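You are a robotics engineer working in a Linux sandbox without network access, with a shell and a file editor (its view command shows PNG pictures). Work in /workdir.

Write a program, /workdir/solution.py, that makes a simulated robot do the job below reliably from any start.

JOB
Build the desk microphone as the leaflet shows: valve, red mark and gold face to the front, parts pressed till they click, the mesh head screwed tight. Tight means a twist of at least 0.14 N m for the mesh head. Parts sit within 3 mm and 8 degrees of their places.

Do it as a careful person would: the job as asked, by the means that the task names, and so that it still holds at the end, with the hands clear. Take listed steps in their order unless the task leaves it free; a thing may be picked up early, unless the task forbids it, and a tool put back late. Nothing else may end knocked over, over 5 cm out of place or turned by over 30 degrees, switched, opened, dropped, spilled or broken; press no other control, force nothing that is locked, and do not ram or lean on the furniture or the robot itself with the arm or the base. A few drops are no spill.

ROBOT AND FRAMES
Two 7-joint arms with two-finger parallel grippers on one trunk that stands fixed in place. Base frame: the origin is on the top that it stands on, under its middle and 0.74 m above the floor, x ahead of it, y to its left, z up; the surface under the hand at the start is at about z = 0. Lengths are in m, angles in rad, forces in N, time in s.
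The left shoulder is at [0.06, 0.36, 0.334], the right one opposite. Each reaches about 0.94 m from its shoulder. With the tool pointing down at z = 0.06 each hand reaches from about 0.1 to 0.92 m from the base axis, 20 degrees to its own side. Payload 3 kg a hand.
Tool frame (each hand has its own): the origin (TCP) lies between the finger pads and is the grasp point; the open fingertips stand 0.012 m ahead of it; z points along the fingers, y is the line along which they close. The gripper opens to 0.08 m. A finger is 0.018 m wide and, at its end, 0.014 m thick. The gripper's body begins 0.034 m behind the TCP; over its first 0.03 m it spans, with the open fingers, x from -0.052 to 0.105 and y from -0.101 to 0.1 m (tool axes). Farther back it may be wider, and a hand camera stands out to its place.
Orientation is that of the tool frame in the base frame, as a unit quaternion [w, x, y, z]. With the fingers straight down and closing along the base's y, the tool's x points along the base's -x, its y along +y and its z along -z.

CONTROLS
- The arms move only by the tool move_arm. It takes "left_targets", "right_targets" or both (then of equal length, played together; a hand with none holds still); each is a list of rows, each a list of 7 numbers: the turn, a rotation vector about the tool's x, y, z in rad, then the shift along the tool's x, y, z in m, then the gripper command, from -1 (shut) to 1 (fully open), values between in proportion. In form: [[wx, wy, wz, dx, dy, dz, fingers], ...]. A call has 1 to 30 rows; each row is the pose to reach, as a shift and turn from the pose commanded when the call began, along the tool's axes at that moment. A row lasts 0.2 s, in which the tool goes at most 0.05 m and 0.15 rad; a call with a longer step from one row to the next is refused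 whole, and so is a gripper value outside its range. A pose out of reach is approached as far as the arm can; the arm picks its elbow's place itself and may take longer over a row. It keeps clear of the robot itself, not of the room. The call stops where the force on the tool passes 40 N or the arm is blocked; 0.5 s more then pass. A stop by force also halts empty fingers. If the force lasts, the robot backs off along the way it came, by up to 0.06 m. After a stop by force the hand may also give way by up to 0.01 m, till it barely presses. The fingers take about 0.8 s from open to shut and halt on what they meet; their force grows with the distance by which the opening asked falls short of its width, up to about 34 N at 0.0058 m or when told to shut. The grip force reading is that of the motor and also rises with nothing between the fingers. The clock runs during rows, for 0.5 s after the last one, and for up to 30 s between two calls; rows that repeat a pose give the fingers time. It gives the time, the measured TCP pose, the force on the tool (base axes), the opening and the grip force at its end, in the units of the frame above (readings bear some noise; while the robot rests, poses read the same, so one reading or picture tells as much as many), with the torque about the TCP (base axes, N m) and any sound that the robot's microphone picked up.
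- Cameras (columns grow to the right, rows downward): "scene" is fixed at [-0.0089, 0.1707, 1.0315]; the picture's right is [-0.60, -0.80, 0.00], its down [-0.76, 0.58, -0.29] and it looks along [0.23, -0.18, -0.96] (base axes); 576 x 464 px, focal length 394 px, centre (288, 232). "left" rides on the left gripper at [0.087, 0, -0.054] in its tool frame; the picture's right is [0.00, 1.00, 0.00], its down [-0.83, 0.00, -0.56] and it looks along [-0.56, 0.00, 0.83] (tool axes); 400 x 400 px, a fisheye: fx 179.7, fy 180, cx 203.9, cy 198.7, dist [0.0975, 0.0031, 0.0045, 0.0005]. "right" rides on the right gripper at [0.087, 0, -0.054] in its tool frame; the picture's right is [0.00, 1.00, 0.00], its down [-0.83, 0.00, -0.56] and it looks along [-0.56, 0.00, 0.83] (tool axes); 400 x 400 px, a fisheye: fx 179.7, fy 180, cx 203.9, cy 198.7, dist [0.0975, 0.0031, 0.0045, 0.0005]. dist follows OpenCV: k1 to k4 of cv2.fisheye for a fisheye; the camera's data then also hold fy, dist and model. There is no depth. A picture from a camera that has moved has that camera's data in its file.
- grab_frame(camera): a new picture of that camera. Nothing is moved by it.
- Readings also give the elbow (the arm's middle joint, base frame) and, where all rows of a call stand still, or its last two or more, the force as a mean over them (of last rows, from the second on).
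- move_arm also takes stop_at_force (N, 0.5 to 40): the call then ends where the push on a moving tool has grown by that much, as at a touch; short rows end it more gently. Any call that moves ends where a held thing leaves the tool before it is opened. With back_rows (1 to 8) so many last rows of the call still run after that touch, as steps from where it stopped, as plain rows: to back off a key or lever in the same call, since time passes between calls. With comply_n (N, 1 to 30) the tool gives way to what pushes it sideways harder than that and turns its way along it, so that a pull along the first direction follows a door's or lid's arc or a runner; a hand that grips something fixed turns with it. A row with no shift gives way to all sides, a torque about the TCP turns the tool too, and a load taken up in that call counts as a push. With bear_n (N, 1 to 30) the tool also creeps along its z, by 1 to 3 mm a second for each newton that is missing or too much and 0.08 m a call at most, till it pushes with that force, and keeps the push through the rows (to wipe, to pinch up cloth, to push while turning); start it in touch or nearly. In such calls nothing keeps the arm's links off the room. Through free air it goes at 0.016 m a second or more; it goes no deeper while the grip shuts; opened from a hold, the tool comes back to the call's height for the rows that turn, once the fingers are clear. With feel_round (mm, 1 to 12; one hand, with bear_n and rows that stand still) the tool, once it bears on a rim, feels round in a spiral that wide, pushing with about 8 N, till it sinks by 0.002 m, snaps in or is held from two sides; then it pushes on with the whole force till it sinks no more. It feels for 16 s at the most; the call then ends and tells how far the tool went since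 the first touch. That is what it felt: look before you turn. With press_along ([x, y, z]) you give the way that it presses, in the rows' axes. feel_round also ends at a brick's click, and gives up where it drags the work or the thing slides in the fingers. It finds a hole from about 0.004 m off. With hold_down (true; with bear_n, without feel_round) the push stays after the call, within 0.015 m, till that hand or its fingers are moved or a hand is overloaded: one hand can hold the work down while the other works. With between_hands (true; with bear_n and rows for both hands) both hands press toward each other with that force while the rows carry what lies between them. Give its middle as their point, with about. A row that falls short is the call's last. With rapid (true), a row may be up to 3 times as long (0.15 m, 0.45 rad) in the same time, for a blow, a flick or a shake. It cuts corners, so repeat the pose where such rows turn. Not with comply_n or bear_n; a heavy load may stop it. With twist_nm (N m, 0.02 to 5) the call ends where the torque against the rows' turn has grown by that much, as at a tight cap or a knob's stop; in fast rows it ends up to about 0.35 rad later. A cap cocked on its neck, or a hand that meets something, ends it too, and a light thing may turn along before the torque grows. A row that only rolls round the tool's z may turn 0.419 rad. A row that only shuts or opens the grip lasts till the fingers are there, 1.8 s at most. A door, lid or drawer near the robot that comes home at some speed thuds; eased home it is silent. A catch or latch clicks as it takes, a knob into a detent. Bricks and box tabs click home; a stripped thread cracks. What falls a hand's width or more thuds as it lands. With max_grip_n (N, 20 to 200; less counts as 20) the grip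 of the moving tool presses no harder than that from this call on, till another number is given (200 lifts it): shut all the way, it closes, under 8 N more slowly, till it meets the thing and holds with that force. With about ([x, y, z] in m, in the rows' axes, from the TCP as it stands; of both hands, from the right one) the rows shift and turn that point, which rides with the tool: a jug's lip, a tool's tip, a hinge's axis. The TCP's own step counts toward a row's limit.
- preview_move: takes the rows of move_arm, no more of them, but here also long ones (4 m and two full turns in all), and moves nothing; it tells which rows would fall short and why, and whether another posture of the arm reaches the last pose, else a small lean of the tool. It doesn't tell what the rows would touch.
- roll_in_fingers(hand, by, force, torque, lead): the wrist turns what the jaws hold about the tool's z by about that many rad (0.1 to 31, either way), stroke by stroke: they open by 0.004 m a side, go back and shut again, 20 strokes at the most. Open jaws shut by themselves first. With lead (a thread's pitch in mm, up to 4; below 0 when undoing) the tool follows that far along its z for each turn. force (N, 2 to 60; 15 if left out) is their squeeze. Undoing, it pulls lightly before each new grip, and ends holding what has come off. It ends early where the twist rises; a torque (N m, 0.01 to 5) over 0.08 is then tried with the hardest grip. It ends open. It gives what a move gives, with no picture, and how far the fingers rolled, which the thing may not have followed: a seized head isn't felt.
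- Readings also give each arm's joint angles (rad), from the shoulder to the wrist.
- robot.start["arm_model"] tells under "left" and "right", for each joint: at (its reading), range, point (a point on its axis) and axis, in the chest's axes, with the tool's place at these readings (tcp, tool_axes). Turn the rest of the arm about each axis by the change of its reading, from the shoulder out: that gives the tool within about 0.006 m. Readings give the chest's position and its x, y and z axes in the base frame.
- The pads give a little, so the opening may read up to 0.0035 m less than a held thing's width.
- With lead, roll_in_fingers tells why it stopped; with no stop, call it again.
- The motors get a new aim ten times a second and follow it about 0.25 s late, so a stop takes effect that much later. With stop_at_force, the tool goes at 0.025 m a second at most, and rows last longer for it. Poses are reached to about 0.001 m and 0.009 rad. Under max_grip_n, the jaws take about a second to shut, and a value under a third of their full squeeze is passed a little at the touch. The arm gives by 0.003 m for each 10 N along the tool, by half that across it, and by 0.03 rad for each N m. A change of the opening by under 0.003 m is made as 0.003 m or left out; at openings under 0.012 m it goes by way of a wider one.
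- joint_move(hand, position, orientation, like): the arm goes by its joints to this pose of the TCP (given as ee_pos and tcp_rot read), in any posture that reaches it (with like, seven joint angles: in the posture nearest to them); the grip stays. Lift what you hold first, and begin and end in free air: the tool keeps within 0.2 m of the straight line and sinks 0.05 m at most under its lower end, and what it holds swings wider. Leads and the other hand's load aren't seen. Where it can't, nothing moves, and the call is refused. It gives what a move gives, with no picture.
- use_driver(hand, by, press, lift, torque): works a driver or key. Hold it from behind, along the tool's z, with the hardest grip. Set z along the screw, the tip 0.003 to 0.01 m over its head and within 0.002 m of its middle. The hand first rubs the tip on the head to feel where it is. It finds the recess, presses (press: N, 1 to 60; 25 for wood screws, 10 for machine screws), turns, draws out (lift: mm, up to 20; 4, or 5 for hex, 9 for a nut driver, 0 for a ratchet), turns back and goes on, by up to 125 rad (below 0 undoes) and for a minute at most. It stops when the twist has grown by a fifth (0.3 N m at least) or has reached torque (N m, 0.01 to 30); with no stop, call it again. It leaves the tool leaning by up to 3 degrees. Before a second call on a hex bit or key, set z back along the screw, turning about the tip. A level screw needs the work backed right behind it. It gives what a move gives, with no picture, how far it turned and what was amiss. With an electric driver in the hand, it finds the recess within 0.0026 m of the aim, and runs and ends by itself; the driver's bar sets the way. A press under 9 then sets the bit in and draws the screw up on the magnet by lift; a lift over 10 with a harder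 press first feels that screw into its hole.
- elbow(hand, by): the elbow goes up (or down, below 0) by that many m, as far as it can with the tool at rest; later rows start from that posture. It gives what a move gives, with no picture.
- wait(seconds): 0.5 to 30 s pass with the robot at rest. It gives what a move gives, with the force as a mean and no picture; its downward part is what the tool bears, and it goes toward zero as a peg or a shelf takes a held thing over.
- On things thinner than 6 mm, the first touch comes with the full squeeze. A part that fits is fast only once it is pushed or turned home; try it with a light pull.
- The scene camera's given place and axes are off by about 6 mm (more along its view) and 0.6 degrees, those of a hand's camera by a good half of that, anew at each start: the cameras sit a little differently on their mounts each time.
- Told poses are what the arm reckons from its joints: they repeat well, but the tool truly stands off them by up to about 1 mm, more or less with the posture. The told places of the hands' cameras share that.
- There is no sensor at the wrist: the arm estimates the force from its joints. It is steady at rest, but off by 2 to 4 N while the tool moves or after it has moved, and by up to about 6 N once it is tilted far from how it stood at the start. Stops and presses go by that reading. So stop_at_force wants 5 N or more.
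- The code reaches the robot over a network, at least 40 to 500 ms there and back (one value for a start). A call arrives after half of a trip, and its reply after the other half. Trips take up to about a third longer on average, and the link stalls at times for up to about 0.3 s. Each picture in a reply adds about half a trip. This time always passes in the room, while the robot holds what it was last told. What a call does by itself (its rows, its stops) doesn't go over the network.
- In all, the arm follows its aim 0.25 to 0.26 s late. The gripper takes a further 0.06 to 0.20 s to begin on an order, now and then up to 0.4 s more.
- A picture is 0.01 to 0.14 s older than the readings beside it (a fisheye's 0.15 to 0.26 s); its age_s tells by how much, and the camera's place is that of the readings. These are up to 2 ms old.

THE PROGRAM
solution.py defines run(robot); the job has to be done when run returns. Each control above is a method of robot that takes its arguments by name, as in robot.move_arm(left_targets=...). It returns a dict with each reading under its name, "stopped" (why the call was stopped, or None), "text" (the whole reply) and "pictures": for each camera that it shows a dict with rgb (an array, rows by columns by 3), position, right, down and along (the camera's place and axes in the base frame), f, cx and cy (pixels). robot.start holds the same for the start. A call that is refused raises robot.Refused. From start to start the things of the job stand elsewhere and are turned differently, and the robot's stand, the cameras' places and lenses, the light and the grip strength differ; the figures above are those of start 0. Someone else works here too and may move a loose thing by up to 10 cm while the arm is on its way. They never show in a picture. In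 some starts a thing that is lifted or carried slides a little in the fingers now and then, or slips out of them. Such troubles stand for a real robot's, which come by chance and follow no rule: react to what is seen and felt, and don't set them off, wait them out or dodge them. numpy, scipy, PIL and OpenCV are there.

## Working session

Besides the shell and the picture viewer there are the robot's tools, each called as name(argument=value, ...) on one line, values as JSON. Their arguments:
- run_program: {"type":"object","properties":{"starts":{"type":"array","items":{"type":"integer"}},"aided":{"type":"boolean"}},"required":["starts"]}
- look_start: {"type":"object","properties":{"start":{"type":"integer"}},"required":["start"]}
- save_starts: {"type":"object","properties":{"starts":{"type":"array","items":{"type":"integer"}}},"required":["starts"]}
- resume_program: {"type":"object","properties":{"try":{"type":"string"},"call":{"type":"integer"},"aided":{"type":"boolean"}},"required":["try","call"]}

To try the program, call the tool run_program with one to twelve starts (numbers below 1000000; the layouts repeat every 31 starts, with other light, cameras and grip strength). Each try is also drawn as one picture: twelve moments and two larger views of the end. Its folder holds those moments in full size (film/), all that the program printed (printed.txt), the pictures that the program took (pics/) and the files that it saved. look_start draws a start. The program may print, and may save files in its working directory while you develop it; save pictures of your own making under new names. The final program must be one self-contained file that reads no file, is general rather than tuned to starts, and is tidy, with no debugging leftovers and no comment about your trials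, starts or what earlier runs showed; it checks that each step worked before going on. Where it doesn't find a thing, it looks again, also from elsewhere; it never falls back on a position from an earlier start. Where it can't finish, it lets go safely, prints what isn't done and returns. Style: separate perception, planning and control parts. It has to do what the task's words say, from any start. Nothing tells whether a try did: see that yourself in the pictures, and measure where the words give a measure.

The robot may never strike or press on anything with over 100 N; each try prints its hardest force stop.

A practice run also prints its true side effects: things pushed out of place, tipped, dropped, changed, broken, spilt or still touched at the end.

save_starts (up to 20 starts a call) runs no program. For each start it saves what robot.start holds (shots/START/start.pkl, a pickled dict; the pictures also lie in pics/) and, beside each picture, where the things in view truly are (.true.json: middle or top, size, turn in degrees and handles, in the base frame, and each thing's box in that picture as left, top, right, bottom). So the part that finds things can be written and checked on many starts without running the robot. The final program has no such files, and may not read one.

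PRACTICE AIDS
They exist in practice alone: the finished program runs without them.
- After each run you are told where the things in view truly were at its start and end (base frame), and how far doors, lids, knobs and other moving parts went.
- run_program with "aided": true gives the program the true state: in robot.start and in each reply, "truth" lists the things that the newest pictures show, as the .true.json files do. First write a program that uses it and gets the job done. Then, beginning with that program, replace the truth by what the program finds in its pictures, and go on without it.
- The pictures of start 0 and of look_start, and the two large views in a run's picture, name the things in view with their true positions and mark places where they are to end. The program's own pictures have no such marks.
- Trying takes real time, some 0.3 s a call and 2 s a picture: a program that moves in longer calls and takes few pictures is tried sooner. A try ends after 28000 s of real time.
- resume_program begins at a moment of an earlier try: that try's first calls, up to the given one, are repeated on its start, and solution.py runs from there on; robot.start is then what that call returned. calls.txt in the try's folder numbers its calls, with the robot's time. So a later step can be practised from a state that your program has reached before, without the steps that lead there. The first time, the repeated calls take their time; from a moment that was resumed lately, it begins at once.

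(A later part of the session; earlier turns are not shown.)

```bash
cd /workdir && cat src/4_planning.py
```

```text
# ======================================================================================
# Planning
# ======================================================================================

# The right arm as (offset, rise, twist) for each joint; the left arm is its mirror image.
LINKS = ((0, 0.333, 0), (0, 0, -90), (0, 0.316, 90), (0.0825, 0, 90),
         (-0.0825, 0.384, -90), (0, 0, 90), (0.088, 0, 90))
JOINT_SIGNS = np.array([1, 1, 1, -1, 1, -1, 1])
JOINT_ZEROS = np.array([0, 0, 0, 0, 0, math.pi, math.pi / 4])
JOINT_RANGES = np.array([(-2.862, 2.862), (-1.728, 1.728), (-2.862, 2.862), (0.105, 3.037),
                         (-2.862, 2.862), (-0.576, 3.124), (-3.648, 2.077)])
JOINT_RESERVE = 0.1
ARM_BASE = pose((0.06, -0.36, 0.001))
FLANGE_TO_TOOL = pose((0, 0, 0.207), (0, 0, 0.75 * math.pi))
MIRROR = np.diag([1.0, -1.0, 1.0, 1.0])
TOOL = 8  # index of the tool among an arm's frames

# Balls (x, y, z, radius) that fill each link, in its frame.
LINK_BALLS = (
    ((0, 0, 50, 72), (-80, 0, 40, 70), (0, 0, 100, 62)),
    ((0, -70, 0, 60), (0, -30, 0, 60), (0, -20, -60, 60), (0, 0, -120, 58), (0, 0, -170, 56)),
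    ((0, 0, 30, 60), (0, 0, 70, 60), (0, -60, 20, 60), (0, -120, 0, 58), (0, -170, 0, 56)),
    ((0, 0, -60, 55), (0, 0, -100, 57), (40, 20, -30, 55), (82, 60, 0, 52), (82, 20, 0, 55)),
    ((0, 0, 20, 55), (0, 0, 60, 52), (-40, 30, 20, 55), (-82, 95, 0, 57), (-82, 60, 0, 55)),
    ((0, 40, 0, 50), (0, 80, 0, 50), (0, 0, -220, 57), (0, 40, -180, 45), (0, 70, -140, 35),
     (0, 85, -100, 33), (0, 90, -60, 35)),
    ((0, 0, 10, 50), (45, 0, 0, 45), (88, 35, 0, 47), (88, -10, 0, 47)),
    ((0, 0, 75, 46), (30, 30, 80, 25), (50, 50, 85, 20)),
)
GRIPPER_BALLS = (
    [(x, y, -46, 12) for x in (-9, 9) for y in range(-90, 91, 18)]
    + [(0, y, -76, 25) for y in (-77, -55, 55, 77)] + [(0, y, -80, 30) for y in (-26, 0, 26)]
    + [(x, y, -92, 16) for x in (-7, 7) for y in (-88, -66, 66, 88)]
    + [(-41, y, z, 12) for y in (-11, 11) for z in (-50, -68)]
    + [(88, 0, -58, 20), (62, 0, -72, 8), (44, 0, -79, 8)]
)

REST_POSTURE = np.array([0.6, -0.35, -0.6, 1.55, 0.0, 1.7, 0.0])  # high above the bench
EASY_POSTURE = np.array([0.9, 0.0, 0.0, 2.3, 0.0, 0.8, 0.0])
POSTURE_WEIGHTS = np.array([0.5, 0.5, 0.7, 0.1, 0.7, 0.2, 0.15])
AMPLE = 0.02  # more slack than this is no better
FAR = 0.04


def other_hand(hand):
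    return HANDS[1 - HANDS.index(hand)]


def link_pose(index, angle):
    offset, rise, twist = LINKS[index]
    ct, st = math.cos(math.radians(twist)), math.sin(math.radians(twist))
    c, s, one = np.cos(angle), np.sin(angle), np.ones_like(angle)
    rows = ((c, -s, 0 * one, offset * one), (s * ct, c * ct, -st * one, -rise * st * one),
            (s * st, c * st, ct * one, rise * ct * one), (0 * one, 0 * one, 0 * one, one))
    return np.stack([np.stack(row, -1) for row in rows], -2)


def arm_frames(hand, joints):
    """Poses of the base, the seven links and the tool, for one posture or many."""
    angles = np.asarray(joints) * JOINT_SIGNS + JOINT_ZEROS
    frames = [np.broadcast_to(ARM_BASE, angles.shape[:-1] + (4, 4))]
    for index in range(7):
        frames.append(frames[-1] @ link_pose(index, angles[..., index]))
    frames = np.stack(frames + [frames[-1] @ FLANGE_TO_TOOL], -3)
    if hand == "left":
        frames = MIRROR @ frames
        frames[..., TOOL, :, :] = frames[..., TOOL, :, :] @ MIRROR
    return frames


def postures(hand, tool, step=0.12):
    """Postures that reach a tool pose, on four branches for each angle of the last joint.

    The order is the same for every pose; rows that are out of reach hold NaN.
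    """
    tool = MIRROR @ tool @ MIRROR if hand == "left" else tool
    low, high = JOINT_RANGES[:, 0] + JOINT_RESERVE, JOINT_RANGES[:, 1] - JOINT_RESERVE
    q7 = np.arange(low[6] + 0.01, high[6], step) + JOINT_ZEROS[6]
    wrist = tool @ inverse(FLANGE_TO_TOOL) @ inverse(link_pose(6, q7))
    shoulder = ARM_BASE[:3, 3] + UP * LINKS[0][1]
    span = np.einsum("nji,nj->ni", wrist[:, :3, :3], shoulder - wrist[:, :3, 3])
    bend, upper, fore = LINKS[3][0], LINKS[2][1], LINKS[4][1]
    first, second = math.hypot(upper, bend), math.hypot(fore, bend)
    found = []
    with np.errstate(invalid="ignore"):
        q4 = (-math.atan2(bend, upper) - math.atan2(bend, fore)
              - np.arccos((length(span) ** 2 - first ** 2 - second ** 2) / (2 * first * second)))
        across = bend - bend * np.cos(q4) - upper * np.sin(q4)
        along = bend * np.sin(q4) - upper * np.cos(q4) - fore
        roll = np.arcsin(span[:, 2] / across)
        for q5 in (roll, math.pi - roll):
            q6 = np.arctan2(along, across * np.cos(q5)) - np.arctan2(span[:, 1], span[:, 0])
            lower = link_pose(3, q4) @ link_pose(4, q5) @ link_pose(5, q6)
            turn = wrist[:, :3, :3] @ lower[:, :3, :3].transpose(0, 2, 1)
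            for sign in (1, -1):
                q1 = np.arctan2(sign * turn[:, 1, 2], sign * turn[:, 0, 2])
                q3 = np.arctan2(sign * turn[:, 2, 1], -sign * turn[:, 2, 0])
                found.append(np.stack([q1, sign * np.arccos(turn[:, 2, 2]), q3, q4, q5, q6, q7], 1))
    middle = JOINT_RANGES.mean(1)
    joints = middle + wrapped((np.vstack(found) - JOINT_ZEROS) * JOINT_SIGNS - middle)
    joints[~((joints > low) & (joints < high)).all(1)] = np.nan
    return joints


def tool_balls(gap):
    """Balls (in metres) that fill the gripper, opened by gap."""
    side = gap / 2 / MM
    fingers = [(x, sign * (side + out), z, radius) for sign in (1, -1) for x, out, z, radius in
               ((-2, 7, 5, 7), (2, 7, 5, 7), (0, 8, -7, 9), (0, 14, -20, 11), (0, 14, -31, 12))]
    return np.array(GRIPPER_BALLS + fingers) * MM


def filling_balls(body):
    """Balls that fill a body's solids roughly, in the axes that its pose is given in."""
    balls = []
    for solid in body.solids:
        half = solid.extent
        radius = max(min(half), 3 * MM)
        steps = [np.linspace(-1, 1, math.ceil(max(h - radius, 0) / radius * 1.5) + 1) * max(h - radius, 0)
                 for h in half]
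        centres = np.stack(np.meshgrid(*steps), -1).reshape(-1, 3)
        centres = centres[solid.distance(carried(solid.pose, centres)) < -0.8 * min(min(half), radius)]
        balls.append(np.column_stack([carried(body.pose @ solid.pose, centres), np.full(len(centres), radius)]))
    return np.vstack(balls)


ARM_BALLS = np.array([ball for balls in LINK_BALLS for ball in balls]) * MM
BALL_LINKS = np.array([link for link, balls in enumerate(LINK_BALLS) for _ in balls])


def arm_centres(frames):
    local = np.column_stack([ARM_BALLS[:, :3], np.ones(len(ARM_BALLS))])
    return np.einsum("...kij,kj->...ki", frames[..., BALL_LINKS, :3, :], local)


def gap_between(centres, radii, other_centres, other_radii):
    """The least distance between two sets of balls, for each posture."""
    other_centres = np.broadcast_to(other_centres, centres.shape[:-2] + other_centres.shape[-2:])
    square = ((centres ** 2).sum(-1)[..., None] + (other_centres ** 2).sum(-1)[..., None, :]
              - 2 * centres @ np.swapaxes(other_centres, -1, -2))
    return (np.sqrt(np.maximum(square, 0)) - radii[:, None] - other_radii).min((-1, -2))


class Space:
    """What one arm has to keep clear of. Slack is the distance left beyond the safety margins."""

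    def __init__(self, hand, obstacles, other_joints, gap, load=None, barred=()):
        self.hand, self.obstacles = hand, obstacles
        self.barred = barred  # tool poses that the robot would not go to
        self.bounds = np.array([body.bounds() for body in obstacles])
        self.tool = tool_balls(gap)
        self.load = np.zeros((0, 4)) if load is None else filling_balls(load)
        frames = arm_frames(other_hand(hand), other_joints)
        other_tool = tool_balls(0.08)[::3]
        self.other_centres = np.vstack([arm_centres(frames), carried(frames[TOOL], other_tool[:, :3])])
        self.other_radii = np.concatenate([ARM_BALLS[:, 3], other_tool[:, 3] + 0.01])

    def distance(self, centres, radii):
        """The balls' least distance from the obstacles, for each posture; far ones are left out."""
        least = np.full(centres.shape[:-2], FAR)
        low, high = (centres - radii[:, None]).min((0, 1)), (centres + radii[:, None]).max((0, 1))
        near = length(np.maximum(np.maximum(self.bounds[:, 0] - high, low - self.bounds[:, 1]), 0)) < FAR
        for index in np.flatnonzero(near):
            least = np.minimum(least, (self.obstacles[index].distance(centres) - radii).min(-1))
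        return least

    def tool_slack(self, tools):
        """Slack of the gripper and its load alone, for tool poses."""
        balls = np.vstack([self.tool, self.load])
        centres = np.einsum("nij,kj->nki", tools[:, :3, :3], balls[:, :3]) + tools[:, None, :3, 3]
        radii, body, own = balls[:, 3], slice(len(GRIPPER_BALLS)), slice(len(self.tool))
        return np.min([self.distance(centres, radii) - 0.003,
                       (centres[:, body, 2] - radii[body]).min(-1) - 0.004,
                       (MAST.distance(centres) - radii).min(-1) - 0.004,
                       (MAST_BRACKET.distance(centres) - radii).min(-1) + 0.001,
                       (ARM_GUARDS.distance(centres[:, own]) - radii[own]).min(-1) - 0.002], 0)

    def bars(self, tool):
        return any(length((tool - barred)[:3, 3]) < 0.03 and length(turn_of(tool @ inverse(barred))) < 0.12
                   for barred in self.barred)

    def arm_slack(self, joints):
        """Slack of the links against the room, and of the whole arm against the robot."""
        frames = arm_frames(self.hand, joints)
        centres, radii = arm_centres(frames), ARM_BALLS[:, 3]
        tools, balls = frames[:, TOOL], np.vstack([self.tool, self.load])
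        gripper = np.einsum("nij,kj->nki", tools[:, :3, :3], balls[:, :3]) + tools[:, None, :3, 3]
        moving, outer, inner, fore = BALL_LINKS >= 3, BALL_LINKS >= 5, BALL_LINKS <= 2, BALL_LINKS == 5
        return np.min([
            self.distance(centres[:, moving], radii[moving]) - 0.015,
            (centres[:, moving, 2] - radii[moving]).min(-1) - 0.02,
            (MAST.distance(centres[:, moving]) - radii[moving]).min(-1) - 0.008,
            (MAST_BRACKET.distance(centres[:, moving]) - radii[moving]).min(-1) - 0.004,
            (ARM_GUARDS.distance(centres[:, outer]) - radii[outer]).min(-1) - 0.002,
            gap_between(centres[:, moving], radii[moving], self.other_centres, self.other_radii) - 0.012,
            gap_between(gripper, balls[:, 3], self.other_centres, self.other_radii) - 0.012,
            gap_between(centres[:, outer], radii[outer], centres[:, inner], radii[inner]) - 0.012,
            gap_between(gripper, balls[:, 3], centres[:, inner], radii[inner]) - 0.012,
            gap_between(gripper, balls[:, 3], centres[:, fore], radii[fore]) - 0.002], 0)

    def slack(self, joints):
        joints = np.atleast_2d(joints)
        tools = arm_frames(self.hand, joints)[:, TOOL]
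        slack = np.minimum(self.arm_slack(joints), self.tool_slack(tools))
        balls = np.vstack([self.tool, self.load])
        lowest = (tools[:, 2, :3] @ balls[:, :3].T + tools[:, 2, 3:] - balls[:, 3]).min(-1)
        return np.minimum(slack, lowest - 0.01)

    def stroke(self, tools, near=None):
        """The best posture to begin a straight move through tool poses: (cost, slack, posture)."""
        joints = np.stack([postures(self.hand, tool) for tool in tools])
        smooth = np.abs(np.diff(joints, axis=0)).max((0, 2), initial=0) < 0.5
        joints = joints[:, smooth & ~np.isnan(joints).any((0, 2))]
        if not joints.shape[1]:
            return math.inf, -math.inf, None
        slack = self.arm_slack(joints.reshape(-1, 7)).reshape(joints.shape[:2]).min(0)
        reserve = np.minimum(joints - JOINT_RANGES[:, 0], JOINT_RANGES[:, 1] - joints).min((0, 2))
        cost = (slack_cost(slack) + 0.25 * np.abs(joints[0] - EASY_POSTURE) @ POSTURE_WEIGHTS
                + 2 * np.maximum(0.35 - reserve, 0))
        if near is not None:
            cost += 0.1 * np.abs(joints[0] - near).sum(1)
        best = cost.argmin()
        return cost[best], slack[best], joints[0, best]

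    def passable(self, start, goal, least):
        count = max(2, math.ceil(np.abs(goal - start).max() / 0.03))
        line = start + np.linspace(0, 1, count + 1)[:, None] * (goal - start)
        from_ends = np.minimum(np.abs(line - start).max(1), np.abs(line - goal).max(1))
        return bool((self.slack(line) >= least + np.minimum(0.04 * from_ends, 0.008)).all())

    def route(self, start, goal):
        """Postures that lead from start to goal by straight joint moves, or None."""
        if self.slack(start)[0] < -0.006:
            return self.route_from_above(start, goal)
        least = min(0.0, *self.slack([start, goal])) - 0.001
        if self.passable(start, goal, least):
            return [goal]
        random = np.random.default_rng(0)
        trees = [[(start, None)], [(goal, None)]]
        low, high = JOINT_RANGES[:, 0] + JOINT_RESERVE, JOINT_RANGES[:, 1] - JOINT_RESERVE
        for attempt in range(400):
            grown, facing = trees[attempt % 2], trees[1 - attempt % 2]
            if attempt < 16:
                root = grown[0][0]
                aim = self.nearest(raised(arm_frames(self.hand, root)[TOOL], 0.04 * (1 + attempt // 2)), root)
            else:
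                aim = grown[random.integers(len(grown))][0] + random.normal(0, random.uniform(0.1, 0.6), 7)
            if aim is None or self.slack(aim := np.clip(aim, low, high))[0] < 0.005:
                continue
            parent = min(grown, key=lambda node: length(node[0] - aim))
            if not self.passable(parent[0], aim, least):
                continue
            grown.append((aim, parent))
            for partner in sorted(facing, key=lambda node: length(node[0] - aim))[:2]:
                if self.passable(aim, partner[0], least):
                    ends = (grown[-1], partner) if attempt % 2 == 0 else (partner, grown[-1])
                    return self.shortened(lineage(ends[0])[::-1] + lineage(ends[1]), least)[1:]
        return None

    def route_from_above(self, start, goal):
        """A route that first rises straight out of what may stand around the tool."""
        tool, rise = arm_frames(self.hand, start)[TOOL], [start]
        for height in np.arange(0.02, 0.25, 0.02):
            if (posture := self.nearest(raised(tool, height), rise[-1])) is None:
                break
            rise.append(posture)
            if self.slack(posture)[0] >= 0:
                onward = self.route(posture, goal)
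                return onward and rise[1:] + onward
        return None

    def nearest(self, tool, joints):
        """The posture nearest to joints that reaches a tool pose, or None."""
        options = postures(self.hand, tool, 0.04)
        options = options[~np.isnan(options).any(1)]
        return options[length(options - joints).argmin()] if len(options) else None

    def shortened(self, path, least):
        short = [0]
        while short[-1] < len(path) - 1:
            here = short[-1]
            short.append(next((k for k in range(len(path) - 1, here + 1, -1)
                               if self.passable(path[here], path[k], least)), here + 1))
        return [path[k] for k in short]


def lineage(node):
    return [node[0]] + (lineage(node[1]) if node[1] else [])


def slack_cost(slack):
    return 2 * (np.maximum(AMPLE - slack, 0) / AMPLE) ** 2 + 3 * np.maximum(1 - slack / MM, 0)


def direct_legs(hand, start, goal):
    """Splits a straight joint move into legs on which the tool stays near its own straight line."""
    share = np.linspace(0, 1, 13)[:, None]
    track = arm_frames(hand, start + share * (goal - start))[:, TOOL, :3, 3]
    bow = length(track - track[0] - share * (track[-1] - track[0])).max()
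    sag = min(track[0, 2], track[-1, 2]) - track[:, 2].min()
    if bow < 0.12 and sag < 0.03:
        return [goal]
    middle = (start + goal) / 2
    return direct_legs(hand, start, middle) + direct_legs(hand, middle, goal)


def tool_pose(position, yaw, pitch=0.0):
    """Fingers down, the camera trailing the heading yaw; pitch swings the fingers toward that heading."""
    return pose(position, (0, 0, yaw)) @ pose(turn=(0, math.pi - pitch, 0))


def look_pose(target, distance, heading, tilt, ahead):
    """The tool pose from which the camera sees a target. Angles are in degrees.

    The line of sight has that heading and that tilt from straight down; it lies ahead of the fingers' direction.
    """
    heading, tilt, ahead = np.radians([heading, tilt, ahead])
    tool = tool_pose((0, 0, 0), heading, tilt - ahead)
    sight = tool_pose((0, 0, 0), heading, tilt)[:3, 2]
    return pose(target - distance * sight - carried(tool, CAMERA[:3, 3])) @ tool


PITCHES = np.radians([0, 10, -10, 20, -20, 25, 30, -30, -40, 40, -50, -55])
LOOK_HEIGHT = 0.105     # at this height the fingers pass over every loose part
HOVER = 0.025           # how far a carried part stays above what takes it
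PARKING_SPOTS = [np.array([x, y]) for x in np.arange(0.18, 0.41, 0.02) for y in np.arange(-0.22, 0.25, 0.02)]


@dataclass
class Stroke:
    """A straight way down: from a posture at some height to the tool pose low."""
    low: np.ndarray
    height: float
    posture: np.ndarray = None
    cost: float = math.inf
    slack: float = -math.inf


def pick_opening(hold):
    return min(0.08, (hold.width + 16) * MM)


def release_opening(hold):
    return min(0.08, (hold.width + 10) * MM)


def grip_pose(hold, heading, pitch):
    """The tool in the part's frame. A leaning finger is drawn back, so that its tip stays where it was."""
    dip = max(12 * math.cos(pitch) + 9 * abs(math.sin(pitch)) - 12, 0)
    back = pose(np.array([-6 * math.sin(pitch) - hold.setback, 0, dip]) * MM)
    return pose(np.array(hold.point) * MM, (0, 0, math.radians(heading))) @ back @ tool_pose((0, 0, 0), 0, pitch)


def best_stroke(space, low, height, near=None, least=-0.003):
    tools = np.array([raised(low, height * share) for share in (1, 0.66, 0.33, 0)])
    tool_slack = space.tool_slack(tools).min()
    if tool_slack < least or space.bars(low):
        return Stroke(low, height)
    cost, arm_slack, posture = space.stroke(tools[[0, 3]] if height < 0.1 else tools, near)
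    if arm_slack < least:
        return Stroke(low, height)
    return Stroke(low, height, posture, cost + float(slack_cost(tool_slack)), min(tool_slack, arm_slack))


def cheapest(options):
    return min(options, key=lambda option: option.cost)


@dataclass
class Transfer:
    """How a hand takes a part and where it sets it down."""
    hand: str = None
    hold: Hold = None
    take: Stroke = None
    target: np.ndarray = None
    cost: float = math.inf


def plan_transfer(part, hold, source, target, spaces):
    """The best way to take a part at source and set it at target. spaces has a pair of spaces for each hand."""
    best = Transfer()
    for pitch, (source_space, target_space) in itertools.product(PITCHES, spaces):
        if (lean_cost := 3 * pitch ** 2) >= best.cost:
            continue
        grips = [grip_pose(hold, heading, pitch) for heading in hold.headings]
        rise = max(0.05, LOOK_HEIGHT - (source @ grips[0])[2, 3])
        takes = [best_stroke(source_space, source @ grip, rise) for grip in grips]
        if cheapest(takes).cost + lean_cost >= best.cost:
            continue
        sets = [best_stroke(target_space, target @ grip, part.entry * MM + HOVER) for grip in grips]
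        for take, set_down in zip(takes, sets) if part.keyed else itertools.product(takes, sets):
            if take.cost + set_down.cost < best.cost:
                cost = take.cost + set_down.cost + lean_cost + 0.08 * np.abs(take.posture - set_down.posture).sum()
                best = cheapest([best, Transfer(source_space.hand, hold, take, target, cost)])
    return best


def plan_setting(part, held, target, space, near):
    """The best way down to target for a part that sits in the tool's frame at held."""
    yaws = [0] if part.keyed else np.radians(ANY_SIDE)
    return cheapest(best_stroke(space, target @ standing(0, 0, yaw) @ inverse(held), part.entry * MM + HOVER,
                                near, least=-0.005) for yaw in yaws)


def probe_offsets(part):
    """Where to try a part that meets a rim, in its own axes: the board only has little play along its width."""
    if part is BOARD:
        along = sorted(np.arange(-5, 6) * 0.8, key=abs)
        return [np.array([x, y]) * MM for x, count in ((0, 11), (1.5, 7), (-1.5, 7)) for y in along[:count]]
    rings = [(radius, angle) for radius, step in ((0, 360), (1, 60), (2, 45)) for angle in range(0, 360, step)]
    return [carried(standing(0, 0, math.radians(angle)), np.array([radius * MM, 0, 0]))[:2] for radius, angle in rings]


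def parking_spots(obstacles, count):
    """The places on the bench that have the most room around them."""
    points = np.column_stack([PARKING_SPOTS, np.full(len(PARKING_SPOTS), 0.01)])
    room = np.min([body.distance(points) for body in [*obstacles, MAST, ARM_GUARDS]], 0)
    spots = []
    for index in np.argsort(-room):
        if room[index] > 0.05 and all(length(points[index, :2] - spot) > 0.05 for spot in spots):
            spots.append(points[index, :2])
    return spots[:count]


@dataclass
class Sweep:
    """A way down with the tool upright, and how far the last joint may turn the tool on from there."""
    hand: str = None
    stroke: Stroke = None
    span: float = 0.0
    cost: float = math.inf


def spun(hand, joints, angle):
    """The posture with the tool turned about its z by the last joint alone."""
    return joints + np.eye(7)[6] * (angle if hand == "right" else -angle)


def plan_sweep(space, point, front):
    """The best posture for turning something at a point, with the camera near the heading front."""
    angles, best = np.arange(17) * 0.1, Sweep()
    low, high = JOINT_RANGES[6] + (JOINT_RESERVE, -JOINT_RESERVE)
    for turn in np.radians(np.arange(-180, 180, 15)):
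        stroke = best_stroke(space, tool_pose(point, front + turn), 0.045)
        if stroke.posture is None:
            continue
        joints = np.array([spun(space.hand, space.nearest(stroke.low, stroke.posture), angle) for angle in angles])
        free = (low < joints[:, 6]) & (joints[:, 6] < high) & (space.slack(joints) > -0.001)
        span = 0.1 * (np.argmin([*free, False]) - 1)
        if span >= 0.9:
            best = cheapest([best, Sweep(space.hand, stroke, span, stroke.cost + 0.5 * abs(turn) - 2 * span)])
    return best
```

```bash
cd /workdir && cat src/5_control.py && sed -n 1,330p src/6_job.py
```

```text
# ======================================================================================
# Control
# ======================================================================================

REFUSED = "the robot refused the move"
FELL_SHORT = "the pose is out of reach"
GRIP_STIFFNESS = 34 / 0.0058  # N for each metre by which the opening asked falls short of the thing's width
ARM_GIVE = np.array([0.15, 0.15, 0.3]) * MM  # for each newton on the tool, along its axes


class Trouble(Exception):
    """A step went wrong in a way that calls for a fresh look and another try."""


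class Defect(Exception):
    """The work is faulty in a way that another try would not mend."""


class Rig:
    """The robot and its latest readings."""

    def __init__(self, robot):
        self.robot, self.readings = robot, robot.start
        self.latched = 0  # latches heard to take, less those heard to come loose
        self.arms = {hand: Arm(self, hand) for hand in HANDS}

    def call(self, control, **arguments):
        self.readings = getattr(self.robot, control)(**arguments)
        self.listen(self.readings)
        return self.readings

    def listen(self, reply):
        sounds = str(reply.get("heard", ""))
        self.latched += sounds.count("snap") - sounds.count("pop")

    def picture(self, camera):
        self.call("wait", seconds=0.5)
        reply = self.robot.grab_frame(camera=camera)
        self.listen(reply)
        return {**reply["pictures"][camera], "camera": camera}


class Arm:
    """One arm. aim is the tool pose last commanded, which the robot holds to within its friction."""

    def __init__(self, rig, hand):
        self.rig, self.hand = rig, hand
        self.aim, self.opening = self.tool, self.gap
        self.mount = np.eye(4)  # takes the camera's told pose to its true one
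        self.load = None        # the held body, in the tool's frame
        self.gripped = None     # the same, as it sat when the fingers closed
        self.barred = []        # tool poses that the robot would not go to

    def reading(self, name):
        return self.rig.readings[f"{self.hand}_{name}"]

    @property
    def tool(self):
        w, x, y, z = self.reading("tcp_rot")
        return pose(self.reading("ee_pos"), Rotation.from_quat([x, y, z, w]).as_rotvec())

    @property
    def joints(self):
        return np.array(self.reading("joint angles"))

    @property
    def gap(self):
        return self.reading("finger_gap")

    @property
    def force(self):
        return np.array(self.reading("wrist_force"))

    def row(self, tool):
        change = inverse(self.aim) @ tool
        fingers = min(1.0, max(-1.0, self.opening / 0.04 - 1))
        return [*map(float, turn_of(change)), *map(float, change[:3, 3]), float(fingers)]

    def play(self, tools, **options):
        """Runs one call through tool poses on a straight line. Returns why it stopped, or None."""
        reply = self.rig.call("move_arm", **{f"{self.hand}_targets": [self.row(t) for t in tools]}, **options)
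        stopped = reply["stopped"] or (FELL_SHORT if f"{self.hand} hand out of reach" in reply["text"] else None)
        if not stopped:
            self.aim = tools[-1]
        elif "on the row's line" in stopped:
            way = (tools[-1] - self.aim)[:3, 3]
            self.aim = between(self.aim, tools[-1], (self.tool - self.aim)[:3, 3] @ way / (way @ way + 1e-12))
        else:
            self.aim = self.tool
        return stopped

    def move(self, goal, speed, **options):
        """Moves the tool straight to a pose. Returns why it stopped, or None."""
        shift, turn = length((goal - self.aim)[:3, 3]), length(turn_of(goal @ inverse(self.aim)))
        count = max(1, math.ceil(shift / (0.2 * speed)), math.ceil(turn / 0.06))
        tools = [between(self.aim, goal, k / count) for k in range(1, count + 1)]
        for first in range(0, count, 30):
            if stopped := self.play(tools[first:first + 30], **options):
                if stopped == FELL_SHORT:
                    self.barred.append(goal)
                return stopped
        return None

    def rise(self, height, speed=0.08, **options):
        return self.move(raised(self.aim, height), speed, **options)

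    def settle(self, goal, speed=0.03):
        """Moves to a pose and makes up for what the tool then still stands off it."""
        stopped = self.move(goal, speed)
        error = (self.tool - goal)[:3, 3]
        if not stopped and length(error) > 0.5 * MM:
            self.aim = pose(0.8 * error) @ goal
            stopped = self.move(goal, speed)
        return stopped

    def fingers(self, opening, rows=1, **options):
        self.opening = opening
        return self.play([self.aim] * rows, **options)

    def push(self, force):
        """Presses straight down harder by a force, and gives way to what clearly pushes sideways."""
        aside, axes = self.force[:2], self.aim[:3, :3]
        change = np.append(unit(aside) * max(length(aside) - 2, 0), -force)
        return self.move(pose(axes @ (ARM_GIVE * (change @ axes))) @ self.aim, 0.01)

    def ease(self):
        """Takes the aim back to where the tool stands, so that it presses no more."""
        return self.move(pose((self.tool - self.aim)[:3, 3]) @ self.aim, 0.02)

    def swing(self, joints, tool=None):
        """Moves by the joints to a posture, or to a tool pose near it. Returns why it stopped, or None."""
        tool = arm_frames(self.hand, joints)[TOOL] if tool is None else tool
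        x, y, z, w = Rotation.from_matrix(tool[:3, :3]).as_quat().tolist()
        try:
            reply = self.rig.call("joint_move", hand=self.hand, position=tool[:3, 3].tolist(),
                                  orientation=[w, x, y, z], like=np.asarray(joints).tolist())
        except self.rig.robot.Refused:
            note('refused', hand=self.hand, start=self.joints, goal=joints, other=self.rig.arms[other_hand(self.hand)].joints)  #DEV
            return REFUSED
        self.aim = self.tool if reply["stopped"] else tool
        return reply["stopped"]

    def follow(self, path):
        """Moves through postures. Returns why it stopped, or None."""
        for goal in path:
            for leg in direct_legs(self.hand, self.joints, goal):
                stopped = self.swing(leg)
                if stopped == REFUSED:
                    steps = np.linspace(self.joints, leg, 5)[1:]
                    stopped = next(filter(None, map(self.swing, steps)), None)
                if stopped:
                    return stopped
        return None

    def look(self):
        """A fresh view from this hand's camera."""
        picture = self.rig.picture(self.hand)
        return View(picture, self.mount, [Body(gripper_solids(self.gap), self.tool), *ROBOT_BODY])
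# ======================================================================================
# The job
# ======================================================================================

LOOSE_PARTS = [part for part in STEPS if not part.slot]
SURE = 0.6  # a fit with this much support is taken for the thing

# Stand-ins for what has not been found yet.
UNSEEN_PARTS = Body([Block(250, -50, 0, 85, 440, 880)])
UNSEEN_LEAFLET = Body([Block(560, 0, 0, 266, 380, 1200)])
UNSEEN_RACK = Body([Block(315, -400, 0, 180, 60, 220), *(solid.moved(standing(0.315, -0.255)) for solid in ROOM)])


class Bench:
    """What is known of the things on the bench."""

    def __init__(self):
        self.places = {}        # of the things that stand on the bench or in the rack
        self.fitted = {}        # poses of the parts on the microphone, in the foot's frame
        self.last_seen = {}     # for things whose place is lost: near where to look first
        self.latches = 0        # how many should be heard to hold, with the parts fitted so far
        self.held = None
        self.foot_moved = False

    def find(self, thing, place):
        self.places[thing] = place
        self.last_seen.pop(thing, None)
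        self.foot_moved &= thing is not FOOT

    def lose(self, thing):
        """Notes that a thing is no longer where it stood."""
        self.last_seen[thing] = self.places[thing][:3, 3]
        if thing is FOOT:
            self.foot_moved = True
        else:
            del self.places[thing]

    def place(self, thing):
        return self.places[FOOT] @ self.fitted[thing] if thing in self.fitted else self.places[thing]

    def seat(self, part):
        return self.places[FOOT] @ pose(np.array(part.seat) * MM)

    def shape(self, thing):
        """The thing as it now looks: the foot comes with the parts on it."""
        if thing is not FOOT:
            return thing
        return replace(FOOT, solids=FOOT.solids + [solid.moved(place) for part, place in self.fitted.items()
                                                   for solid in part.solids])

    def missing(self):
        return [FOOT] * self.foot_moved + [part for part in STEPS
                                           if part not in (*self.places, *self.fitted, self.held)]

    def bodies(self, *without):
        left_out = (*without, *self.fitted) if FOOT in without else without
        return [thing.at(self.place(thing)) for thing in (*self.places, *self.fitted) if thing not in left_out]

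    def surroundings(self, *without):
        room = Body(ROOM, self.places[RACK]) if RACK in self.places else UNSEEN_RACK
        return self.bodies(*without) + [Body([solid], room.pose) for solid in room.solids]

    def obstacles(self, *without):
        bodies = self.surroundings(*without)
        if LEAFLET not in self.places:
            bodies.append(UNSEEN_LEAFLET)
        if self.missing():
            bodies.append(UNSEEN_PARTS)
        if SCREEN in self.places and len(self.fitted) < STEPS.index(SCREEN):
            bodies.append(Body(SCREEN_BERTH, self.places[SCREEN]))
        if self.foot_moved:
            top = self.shape(FOOT).at(np.eye(4)).bounds()[1][2]
            bodies.append(Body([Round(0, 0, 0, top / MM, 160)], self.places[FOOT]))
        return bodies


class Pilot:
    """Takes the arms about, clear of everything on the bench."""

    def __init__(self, rig, bench):
        self.arms, self.bench = rig.arms, bench

    def space(self, arm):
        """The arm's room as things stand."""
        other = self.arms[other_hand(arm.hand)]
        return Space(arm.hand, self.bench.obstacles(), other.joints, arm.opening, arm.load, arm.barred)

    def free_space(self, arm, gap, *without):
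        """The room of the bare arm once it has the bench to itself."""
        return Space(arm.hand, self.bench.obstacles(*without), REST_POSTURE, gap, barred=arm.barred)

    def travel(self, arm, posture):
        path = self.space(arm).route(arm.joints, posture)
        stopped = arm.follow(path) if path else REFUSED
        if stopped:
            raise Trouble(f"the {arm.hand} arm did not get through: {stopped}")

    def rest(self, arm):
        if np.abs(arm.joints - REST_POSTURE).max() > 0.1:
            self.travel(arm, REST_POSTURE)

    def take_turn(self, arm):
        """Clears the bench for one arm."""
        self.rest(self.arms[other_hand(arm.hand)])

    def approach(self, arm, stroke):
        """Goes to the top of a stroke. One that cannot be got to is barred for later plans."""
        self.take_turn(arm)
        try:
            self.travel(arm, stroke.posture)
        except Trouble as trouble:
            if REFUSED in str(trouble):
                arm.barred.append(stroke.low)
            raise

    def reach(self, arm, tool):
        """Goes to a tool pose if it is clear. Returns whether it got there."""
        stroke = best_stroke(self.space(arm), tool, 0, arm.joints, least=0)
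        if stroke.posture is None:
            return False
        try:
            self.travel(arm, stroke.posture)
        except Trouble as trouble:
            log('TROUBLE', trouble)  #DEV
            return False
        return True


class Scout:
    """Finds the things with the hands' cameras and keeps the bench's record of them true."""

    OVERVIEWS = ({"right": (0.24, -0.22), "left": (0.24, 0.18)}, {"right": (0.27, -0.32), "left": (0.27, 0.02)})
    CALIBRATION_LOOKS = ((0.19, 0, 25, 20), (0.19, 70, 25, 25), (0.17, 140, 20, 15), (0.23, 70, 10, 5),
                         (0.17, -30, 35, 30), (0.2, 105, 15, 15), (0.2, 35, 30, 10), (0.22, -60, 20, 20))
    SEARCH_SPOTS = [np.array([x, y, 0.02]) for x in (0.16, 0.34) for y in (0.22, -0.04, -0.3)]
    ACROSS_RACK = (0, 15, -15, 180, 165, -165)  # headings from which the flat parts show their faces

    def __init__(self, pilot):
        self.pilot, self.arms, self.bench = pilot, pilot.arms, pilot.bench

    def survey(self):
        """Measures both cameras and finds everything."""
        overviews = self.find_landmarks()
        views = [view for arm in self.arms.values() for view in self.calibrate(arm)]
        views += [View(view.picture, arm.mount, view.blockers) for arm, view in overviews]
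        rack = filled_rack(self.bench.places[RACK])
        if view := self.peek(carried(rack.pose, UP * 0.03), headings=self.ACROSS_RACK):
            views.append(view)
            rack.pose = fit_along_rack(view, rack).pose
        found = fit(nearest_views(views, rack), rack, freedom(3 * MM, 1 * MM, yaw=0.003))
        log('rack', rack.pose, found.pose, found.support)  #DEV
        self.note_rack(found.pose)
        self.locate_missing(views)

    def note_rack(self, place):
        self.bench.places[RACK] = place
        self.bench.places.update({part: in_slot(part, place) for part in STEPS if part.slot})

    def find_landmarks(self):
        """Finds the foot, the leaflet and the rack from high above the bench. Returns the arms' views."""
        overviews = []
        for spots in self.OVERVIEWS:
            for hand, spot in spots.items():
                if self.pilot.reach(arm := self.arms[hand], tool_pose((*spot, 0.31), 0)):
                    overviews.append((arm, arm.look()))
            views = [view for _, view in overviews]
            foot, rack = search(views, [FOOT], ROBOT_BODY).get(FOOT), search_rack(views)
            leaflets = colour_peaks(views, LEAFLET, ROBOT_BODY, 1)
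            log('landmarks', *[x for f in (foot, rack) if f for x in (f.pose, f.support)], *(leaflets[0] if leaflets else ()))  #DEV
            if foot and rack and leaflets and min(foot.support, rack.support) > 0.4:
                self.bench.places.update({FOOT: foot.pose, LEAFLET: leaflets[0][1]})
                self.note_rack(rack.pose)
                return overviews
        raise Trouble("the foot, the rack or the leaflet is not to be seen")

    def calibrate(self, arm):
        """Measures how a hand's camera sits on its mount, from looks at the foot. Returns those views."""
        self.pilot.take_turn(arm)
        foot, views, pads = self.bench.places[FOOT], [], []
        side = -1 if arm.hand == "left" else 1
        for distance, heading, tilt, ahead in self.CALIBRATION_LOOKS:
            tool = look_pose(carried(foot, UP * 0.028), distance, side * heading, tilt, ahead)
            if len(views) < 5 and self.pilot.reach(arm, tool):
                views.append(arm.look())
                pads.append(Body(finger_pads(arm.gap), arm.tool))
        found = fit_mount(views, foot, pads) if len(views) >= 4 else None
        if found: log('calibrated', arm.hand, arm.mount @ found.mount, 'foot', found.pose, found.support, len(views))  #DEV
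        if not found or found.support < 0.72:
            raise Trouble(f"the {arm.hand} camera's views of the foot do not agree")
        arm.mount, self.bench.places[FOOT] = arm.mount @ found.mount, found.pose
        return [view.remounted(found.mount) for view in views]

    def peek(self, target, earlier=(), headings=range(0, 360, 45), arms=()):
        """A slanting view of a point, away from where the earlier views were taken; None if out of reach."""
        in_the_way = [body for body in ROBOT_BODY + self.bench.bodies() if body.distance(target) > 0.015]
        options = []
        for arm in arms or [arm for arm in self.arms.values() if arm.load] or self.arms.values():
            space = Space(arm.hand, self.bench.obstacles(), REST_POSTURE, arm.opening, arm.load)
            for distance, heading, (tilt, ahead) in itertools.product((0.2, 0.28, 0.4), headings, ((25, 20), (40, 25))):
                tool = look_pose(target, distance, heading, tilt, ahead)
                eye = carried(tool, CAMERA[:3, 3])
                if any(body.hides(target[None], eye, 0.005)[0] for body in in_the_way):
                    continue
                stroke = best_stroke(space, tool, 0, arm.joints, least=0)
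                repeats = sum(length(view.eye - eye) < 0.08 for view in earlier)
                if stroke.posture is not None:
                    options.append((stroke.cost + 2 * repeats + 20 * distance - tilt / 20, arm, tool))
        for _, arm, tool in sorted(options, key=lambda option: option[0])[:3]:
            self.pilot.take_turn(arm)
            if self.pilot.reach(arm, tool):
                return self.look(arm)
        return None

    def look(self, arm):
        """A view that knows what the held part hides."""
        view = arm.look()
        return view.behind([Body(arm.load.solids, arm.tool @ arm.load.pose)]) if arm.load else view

    def search(self, things, views):
        """Looks for things all over the bench and notes the places that are sure. Returns the doubtful places."""
        shapes = {self.bench.shape(thing): thing for thing in things}
        views = [view.behind(self.bench.bodies(*things)) for view in views]
        doubtful = []
        for shape, found in search(views, shapes, ROBOT_BODY + self.bench.surroundings(*things)).items():
            log('search', shape.name, found.pose, found.support, found.colour, found.close)  #DEV
            if found.support >= SURE and (found.close or shapes[shape] is FOOT):
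                self.bench.find(shapes[shape], found.pose)
            elif found.support >= 0.3:
                doubtful.append(carried(found.pose, UP * 0.03))
        return doubtful

    def locate_missing(self, views=()):
        """Finds every thing whose place is not known: looks closer at doubtful places, then all over the bench."""
        views, visited = list(views), []
        hints = [np.append(self.bench.last_seen[thing][:2], 0.02)
                 for thing in self.bench.missing() if thing in self.bench.last_seen]
        spots = hints + sorted(self.SEARCH_SPOTS, key=lambda spot: sum(length(spot - hint) for hint in hints))
        while self.bench.missing():
            doubtful = self.search(self.bench.missing(), views) if views else []
            targets = [spot for spot in doubtful if sum(length(spot - other) < 0.03 for other in visited) < 2]
            if not targets and self.bench.missing():
                if not spots:
                    self.start_afresh()
                targets = [spots.pop(0)]
            for target in targets:
                visited.append(target)
                if view := self.peek(target, views):
                    views.append(view)

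    def start_afresh(self):
        """A thing that is nowhere to be seen may have been taken for another one, so all are to be found anew."""
        names = ", ".join(thing.name for thing in self.bench.missing())
        for part in LOOSE_PARTS:
            if part in self.bench.places:
                self.bench.lose(part)
        raise Trouble(f"not to be seen: {names}")

    def check_things(self, view, target):
        """Refines the target's place and sees whether things near by still stand in theirs. Trouble if not."""
        moved = []
        for thing, place in self.bench.places.items():
            if thing not in (FOOT, *LOOSE_PARTS) or thing is not target and length(place[:3, 3] - view.eye) > 0.3:
                continue
            clear = view.behind(self.bench.bodies(thing) + [part.at(self.bench.place(part))
                                                            for part in self.bench.fitted if thing is FOOT])
            found = fit([clear], thing.at(place), freedom(2 * MM, 2 * MM, yaw=0.03 * thing.keyed))
            in_sight = found.count >= 20 and clear.sees(carried(place, UP[None] * thing.levels[-1] * MM))[0]
            if thing is target or found.support < 0.5 and in_sight: log('   check', thing.name, found.pose, found.support, found.count)  #DEV
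            if thing is target and found.support >= 0.5:
                self.bench.places[thing] = best_turn([clear], thing, found.pose) if thing is PLATE else found.pose
            elif thing is target and found.count >= 12 or in_sight and found.support < 0.2:
                moved.append(thing)
        for thing in moved:
            self.bench.lose(thing)
        if moved:
            self.search(moved, [view])
            raise Trouble("no longer in its place: " + ", ".join(thing.name for thing in moved))

    def see_standing(self, arm, part):
        """Where a part stands that is about to be taken, by a fresh look."""
        view = arm.look()
        note('standing', part=part.name, hand=arm.hand, mount=arm.mount, place=self.bench.places[part])  #DEV
        self.check_things(view, part)
        place = self.bench.places[part]
        if not part.slot:
            return place
        found = fit_racked(view.behind(self.bench.bodies(part)), part, upright(place))
        log('   racked', found.pose, found.support, found.count)  #DEV
        if found.support < 0.3:
            raise Trouble(f"the {part.name} is not in the rack")
        tipped = lean_of(found.pose) > 2 * part.lean + 0.03
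        self.bench.places[part] = found.pose if tipped else upright(found.pose, 6 * MM)
        return self.bench.places[part]

    def see_face(self, arm, part):
        """Measures a flat part's place along the rack, which the hand cannot see once it stands over the part."""
        place = self.bench.places[part]
        target = carried(place, UP * part.levels[0] * MM)
        if view := self.peek(target, headings=self.ACROSS_RACK, arms=[arm]):
            found = fit_along_rack(view.behind(self.bench.bodies(part)), part.at(place @ pose(turn=(0, part.lean, 0))))
            log('   face', found.pose, found.support, found.count, view.eye * 1000)  #DEV
            if found.support >= 0.5:
                self.bench.places[part] = pose((found.pose - place)[:3, 3]) @ place

    def see_load(self, arm, view):
        """Notes where the held part sits in the fingers."""
        note('load', part=self.bench.held.name, hand=arm.hand, mount=arm.mount, held=arm.load.pose)  #DEV
        log('   TRUE SLIDE', true_slide(arm, self.bench.held))  #DEV
        found = fit_held(view, arm.gripped, arm.tool)
        if found.support >= 0.35:
            arm.load = Body(arm.load.solids, found.pose)
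        if self.bench.held is PLATE:
            arm.load = PLATE.at(inverse(arm.tool) @ best_turn([view], PLATE, arm.tool @ arm.load.pose))

    def see_seat(self, arm, part):
        """Where the held part is to end, by a fresh look at it, at the foot and at the part that takes it."""
        view = arm.look()
        self.see_load(arm, view)
        view = view.behind([part.at(arm.tool @ arm.load.pose)])
        self.check_things(view, FOOT)
        seat = self.bench.seat(part)
        if part.base:
            base = part.base.at(self.bench.place(part.base))
            found = fit([view.behind(self.bench.bodies(part.base))], base, freedom(0.6 * MM, 0.6 * MM), reaches=(3, 2, 1.5))
            log('   base', part.base.name, pose((found.pose - base.pose)[:3, 3]), found.support, found.count)  #DEV
            if found.support >= 0.5:
                seat = pose((found.pose - base.pose)[:3, 3]) @ seat
        return seat

    def see_fitted(self, arm, part):
```

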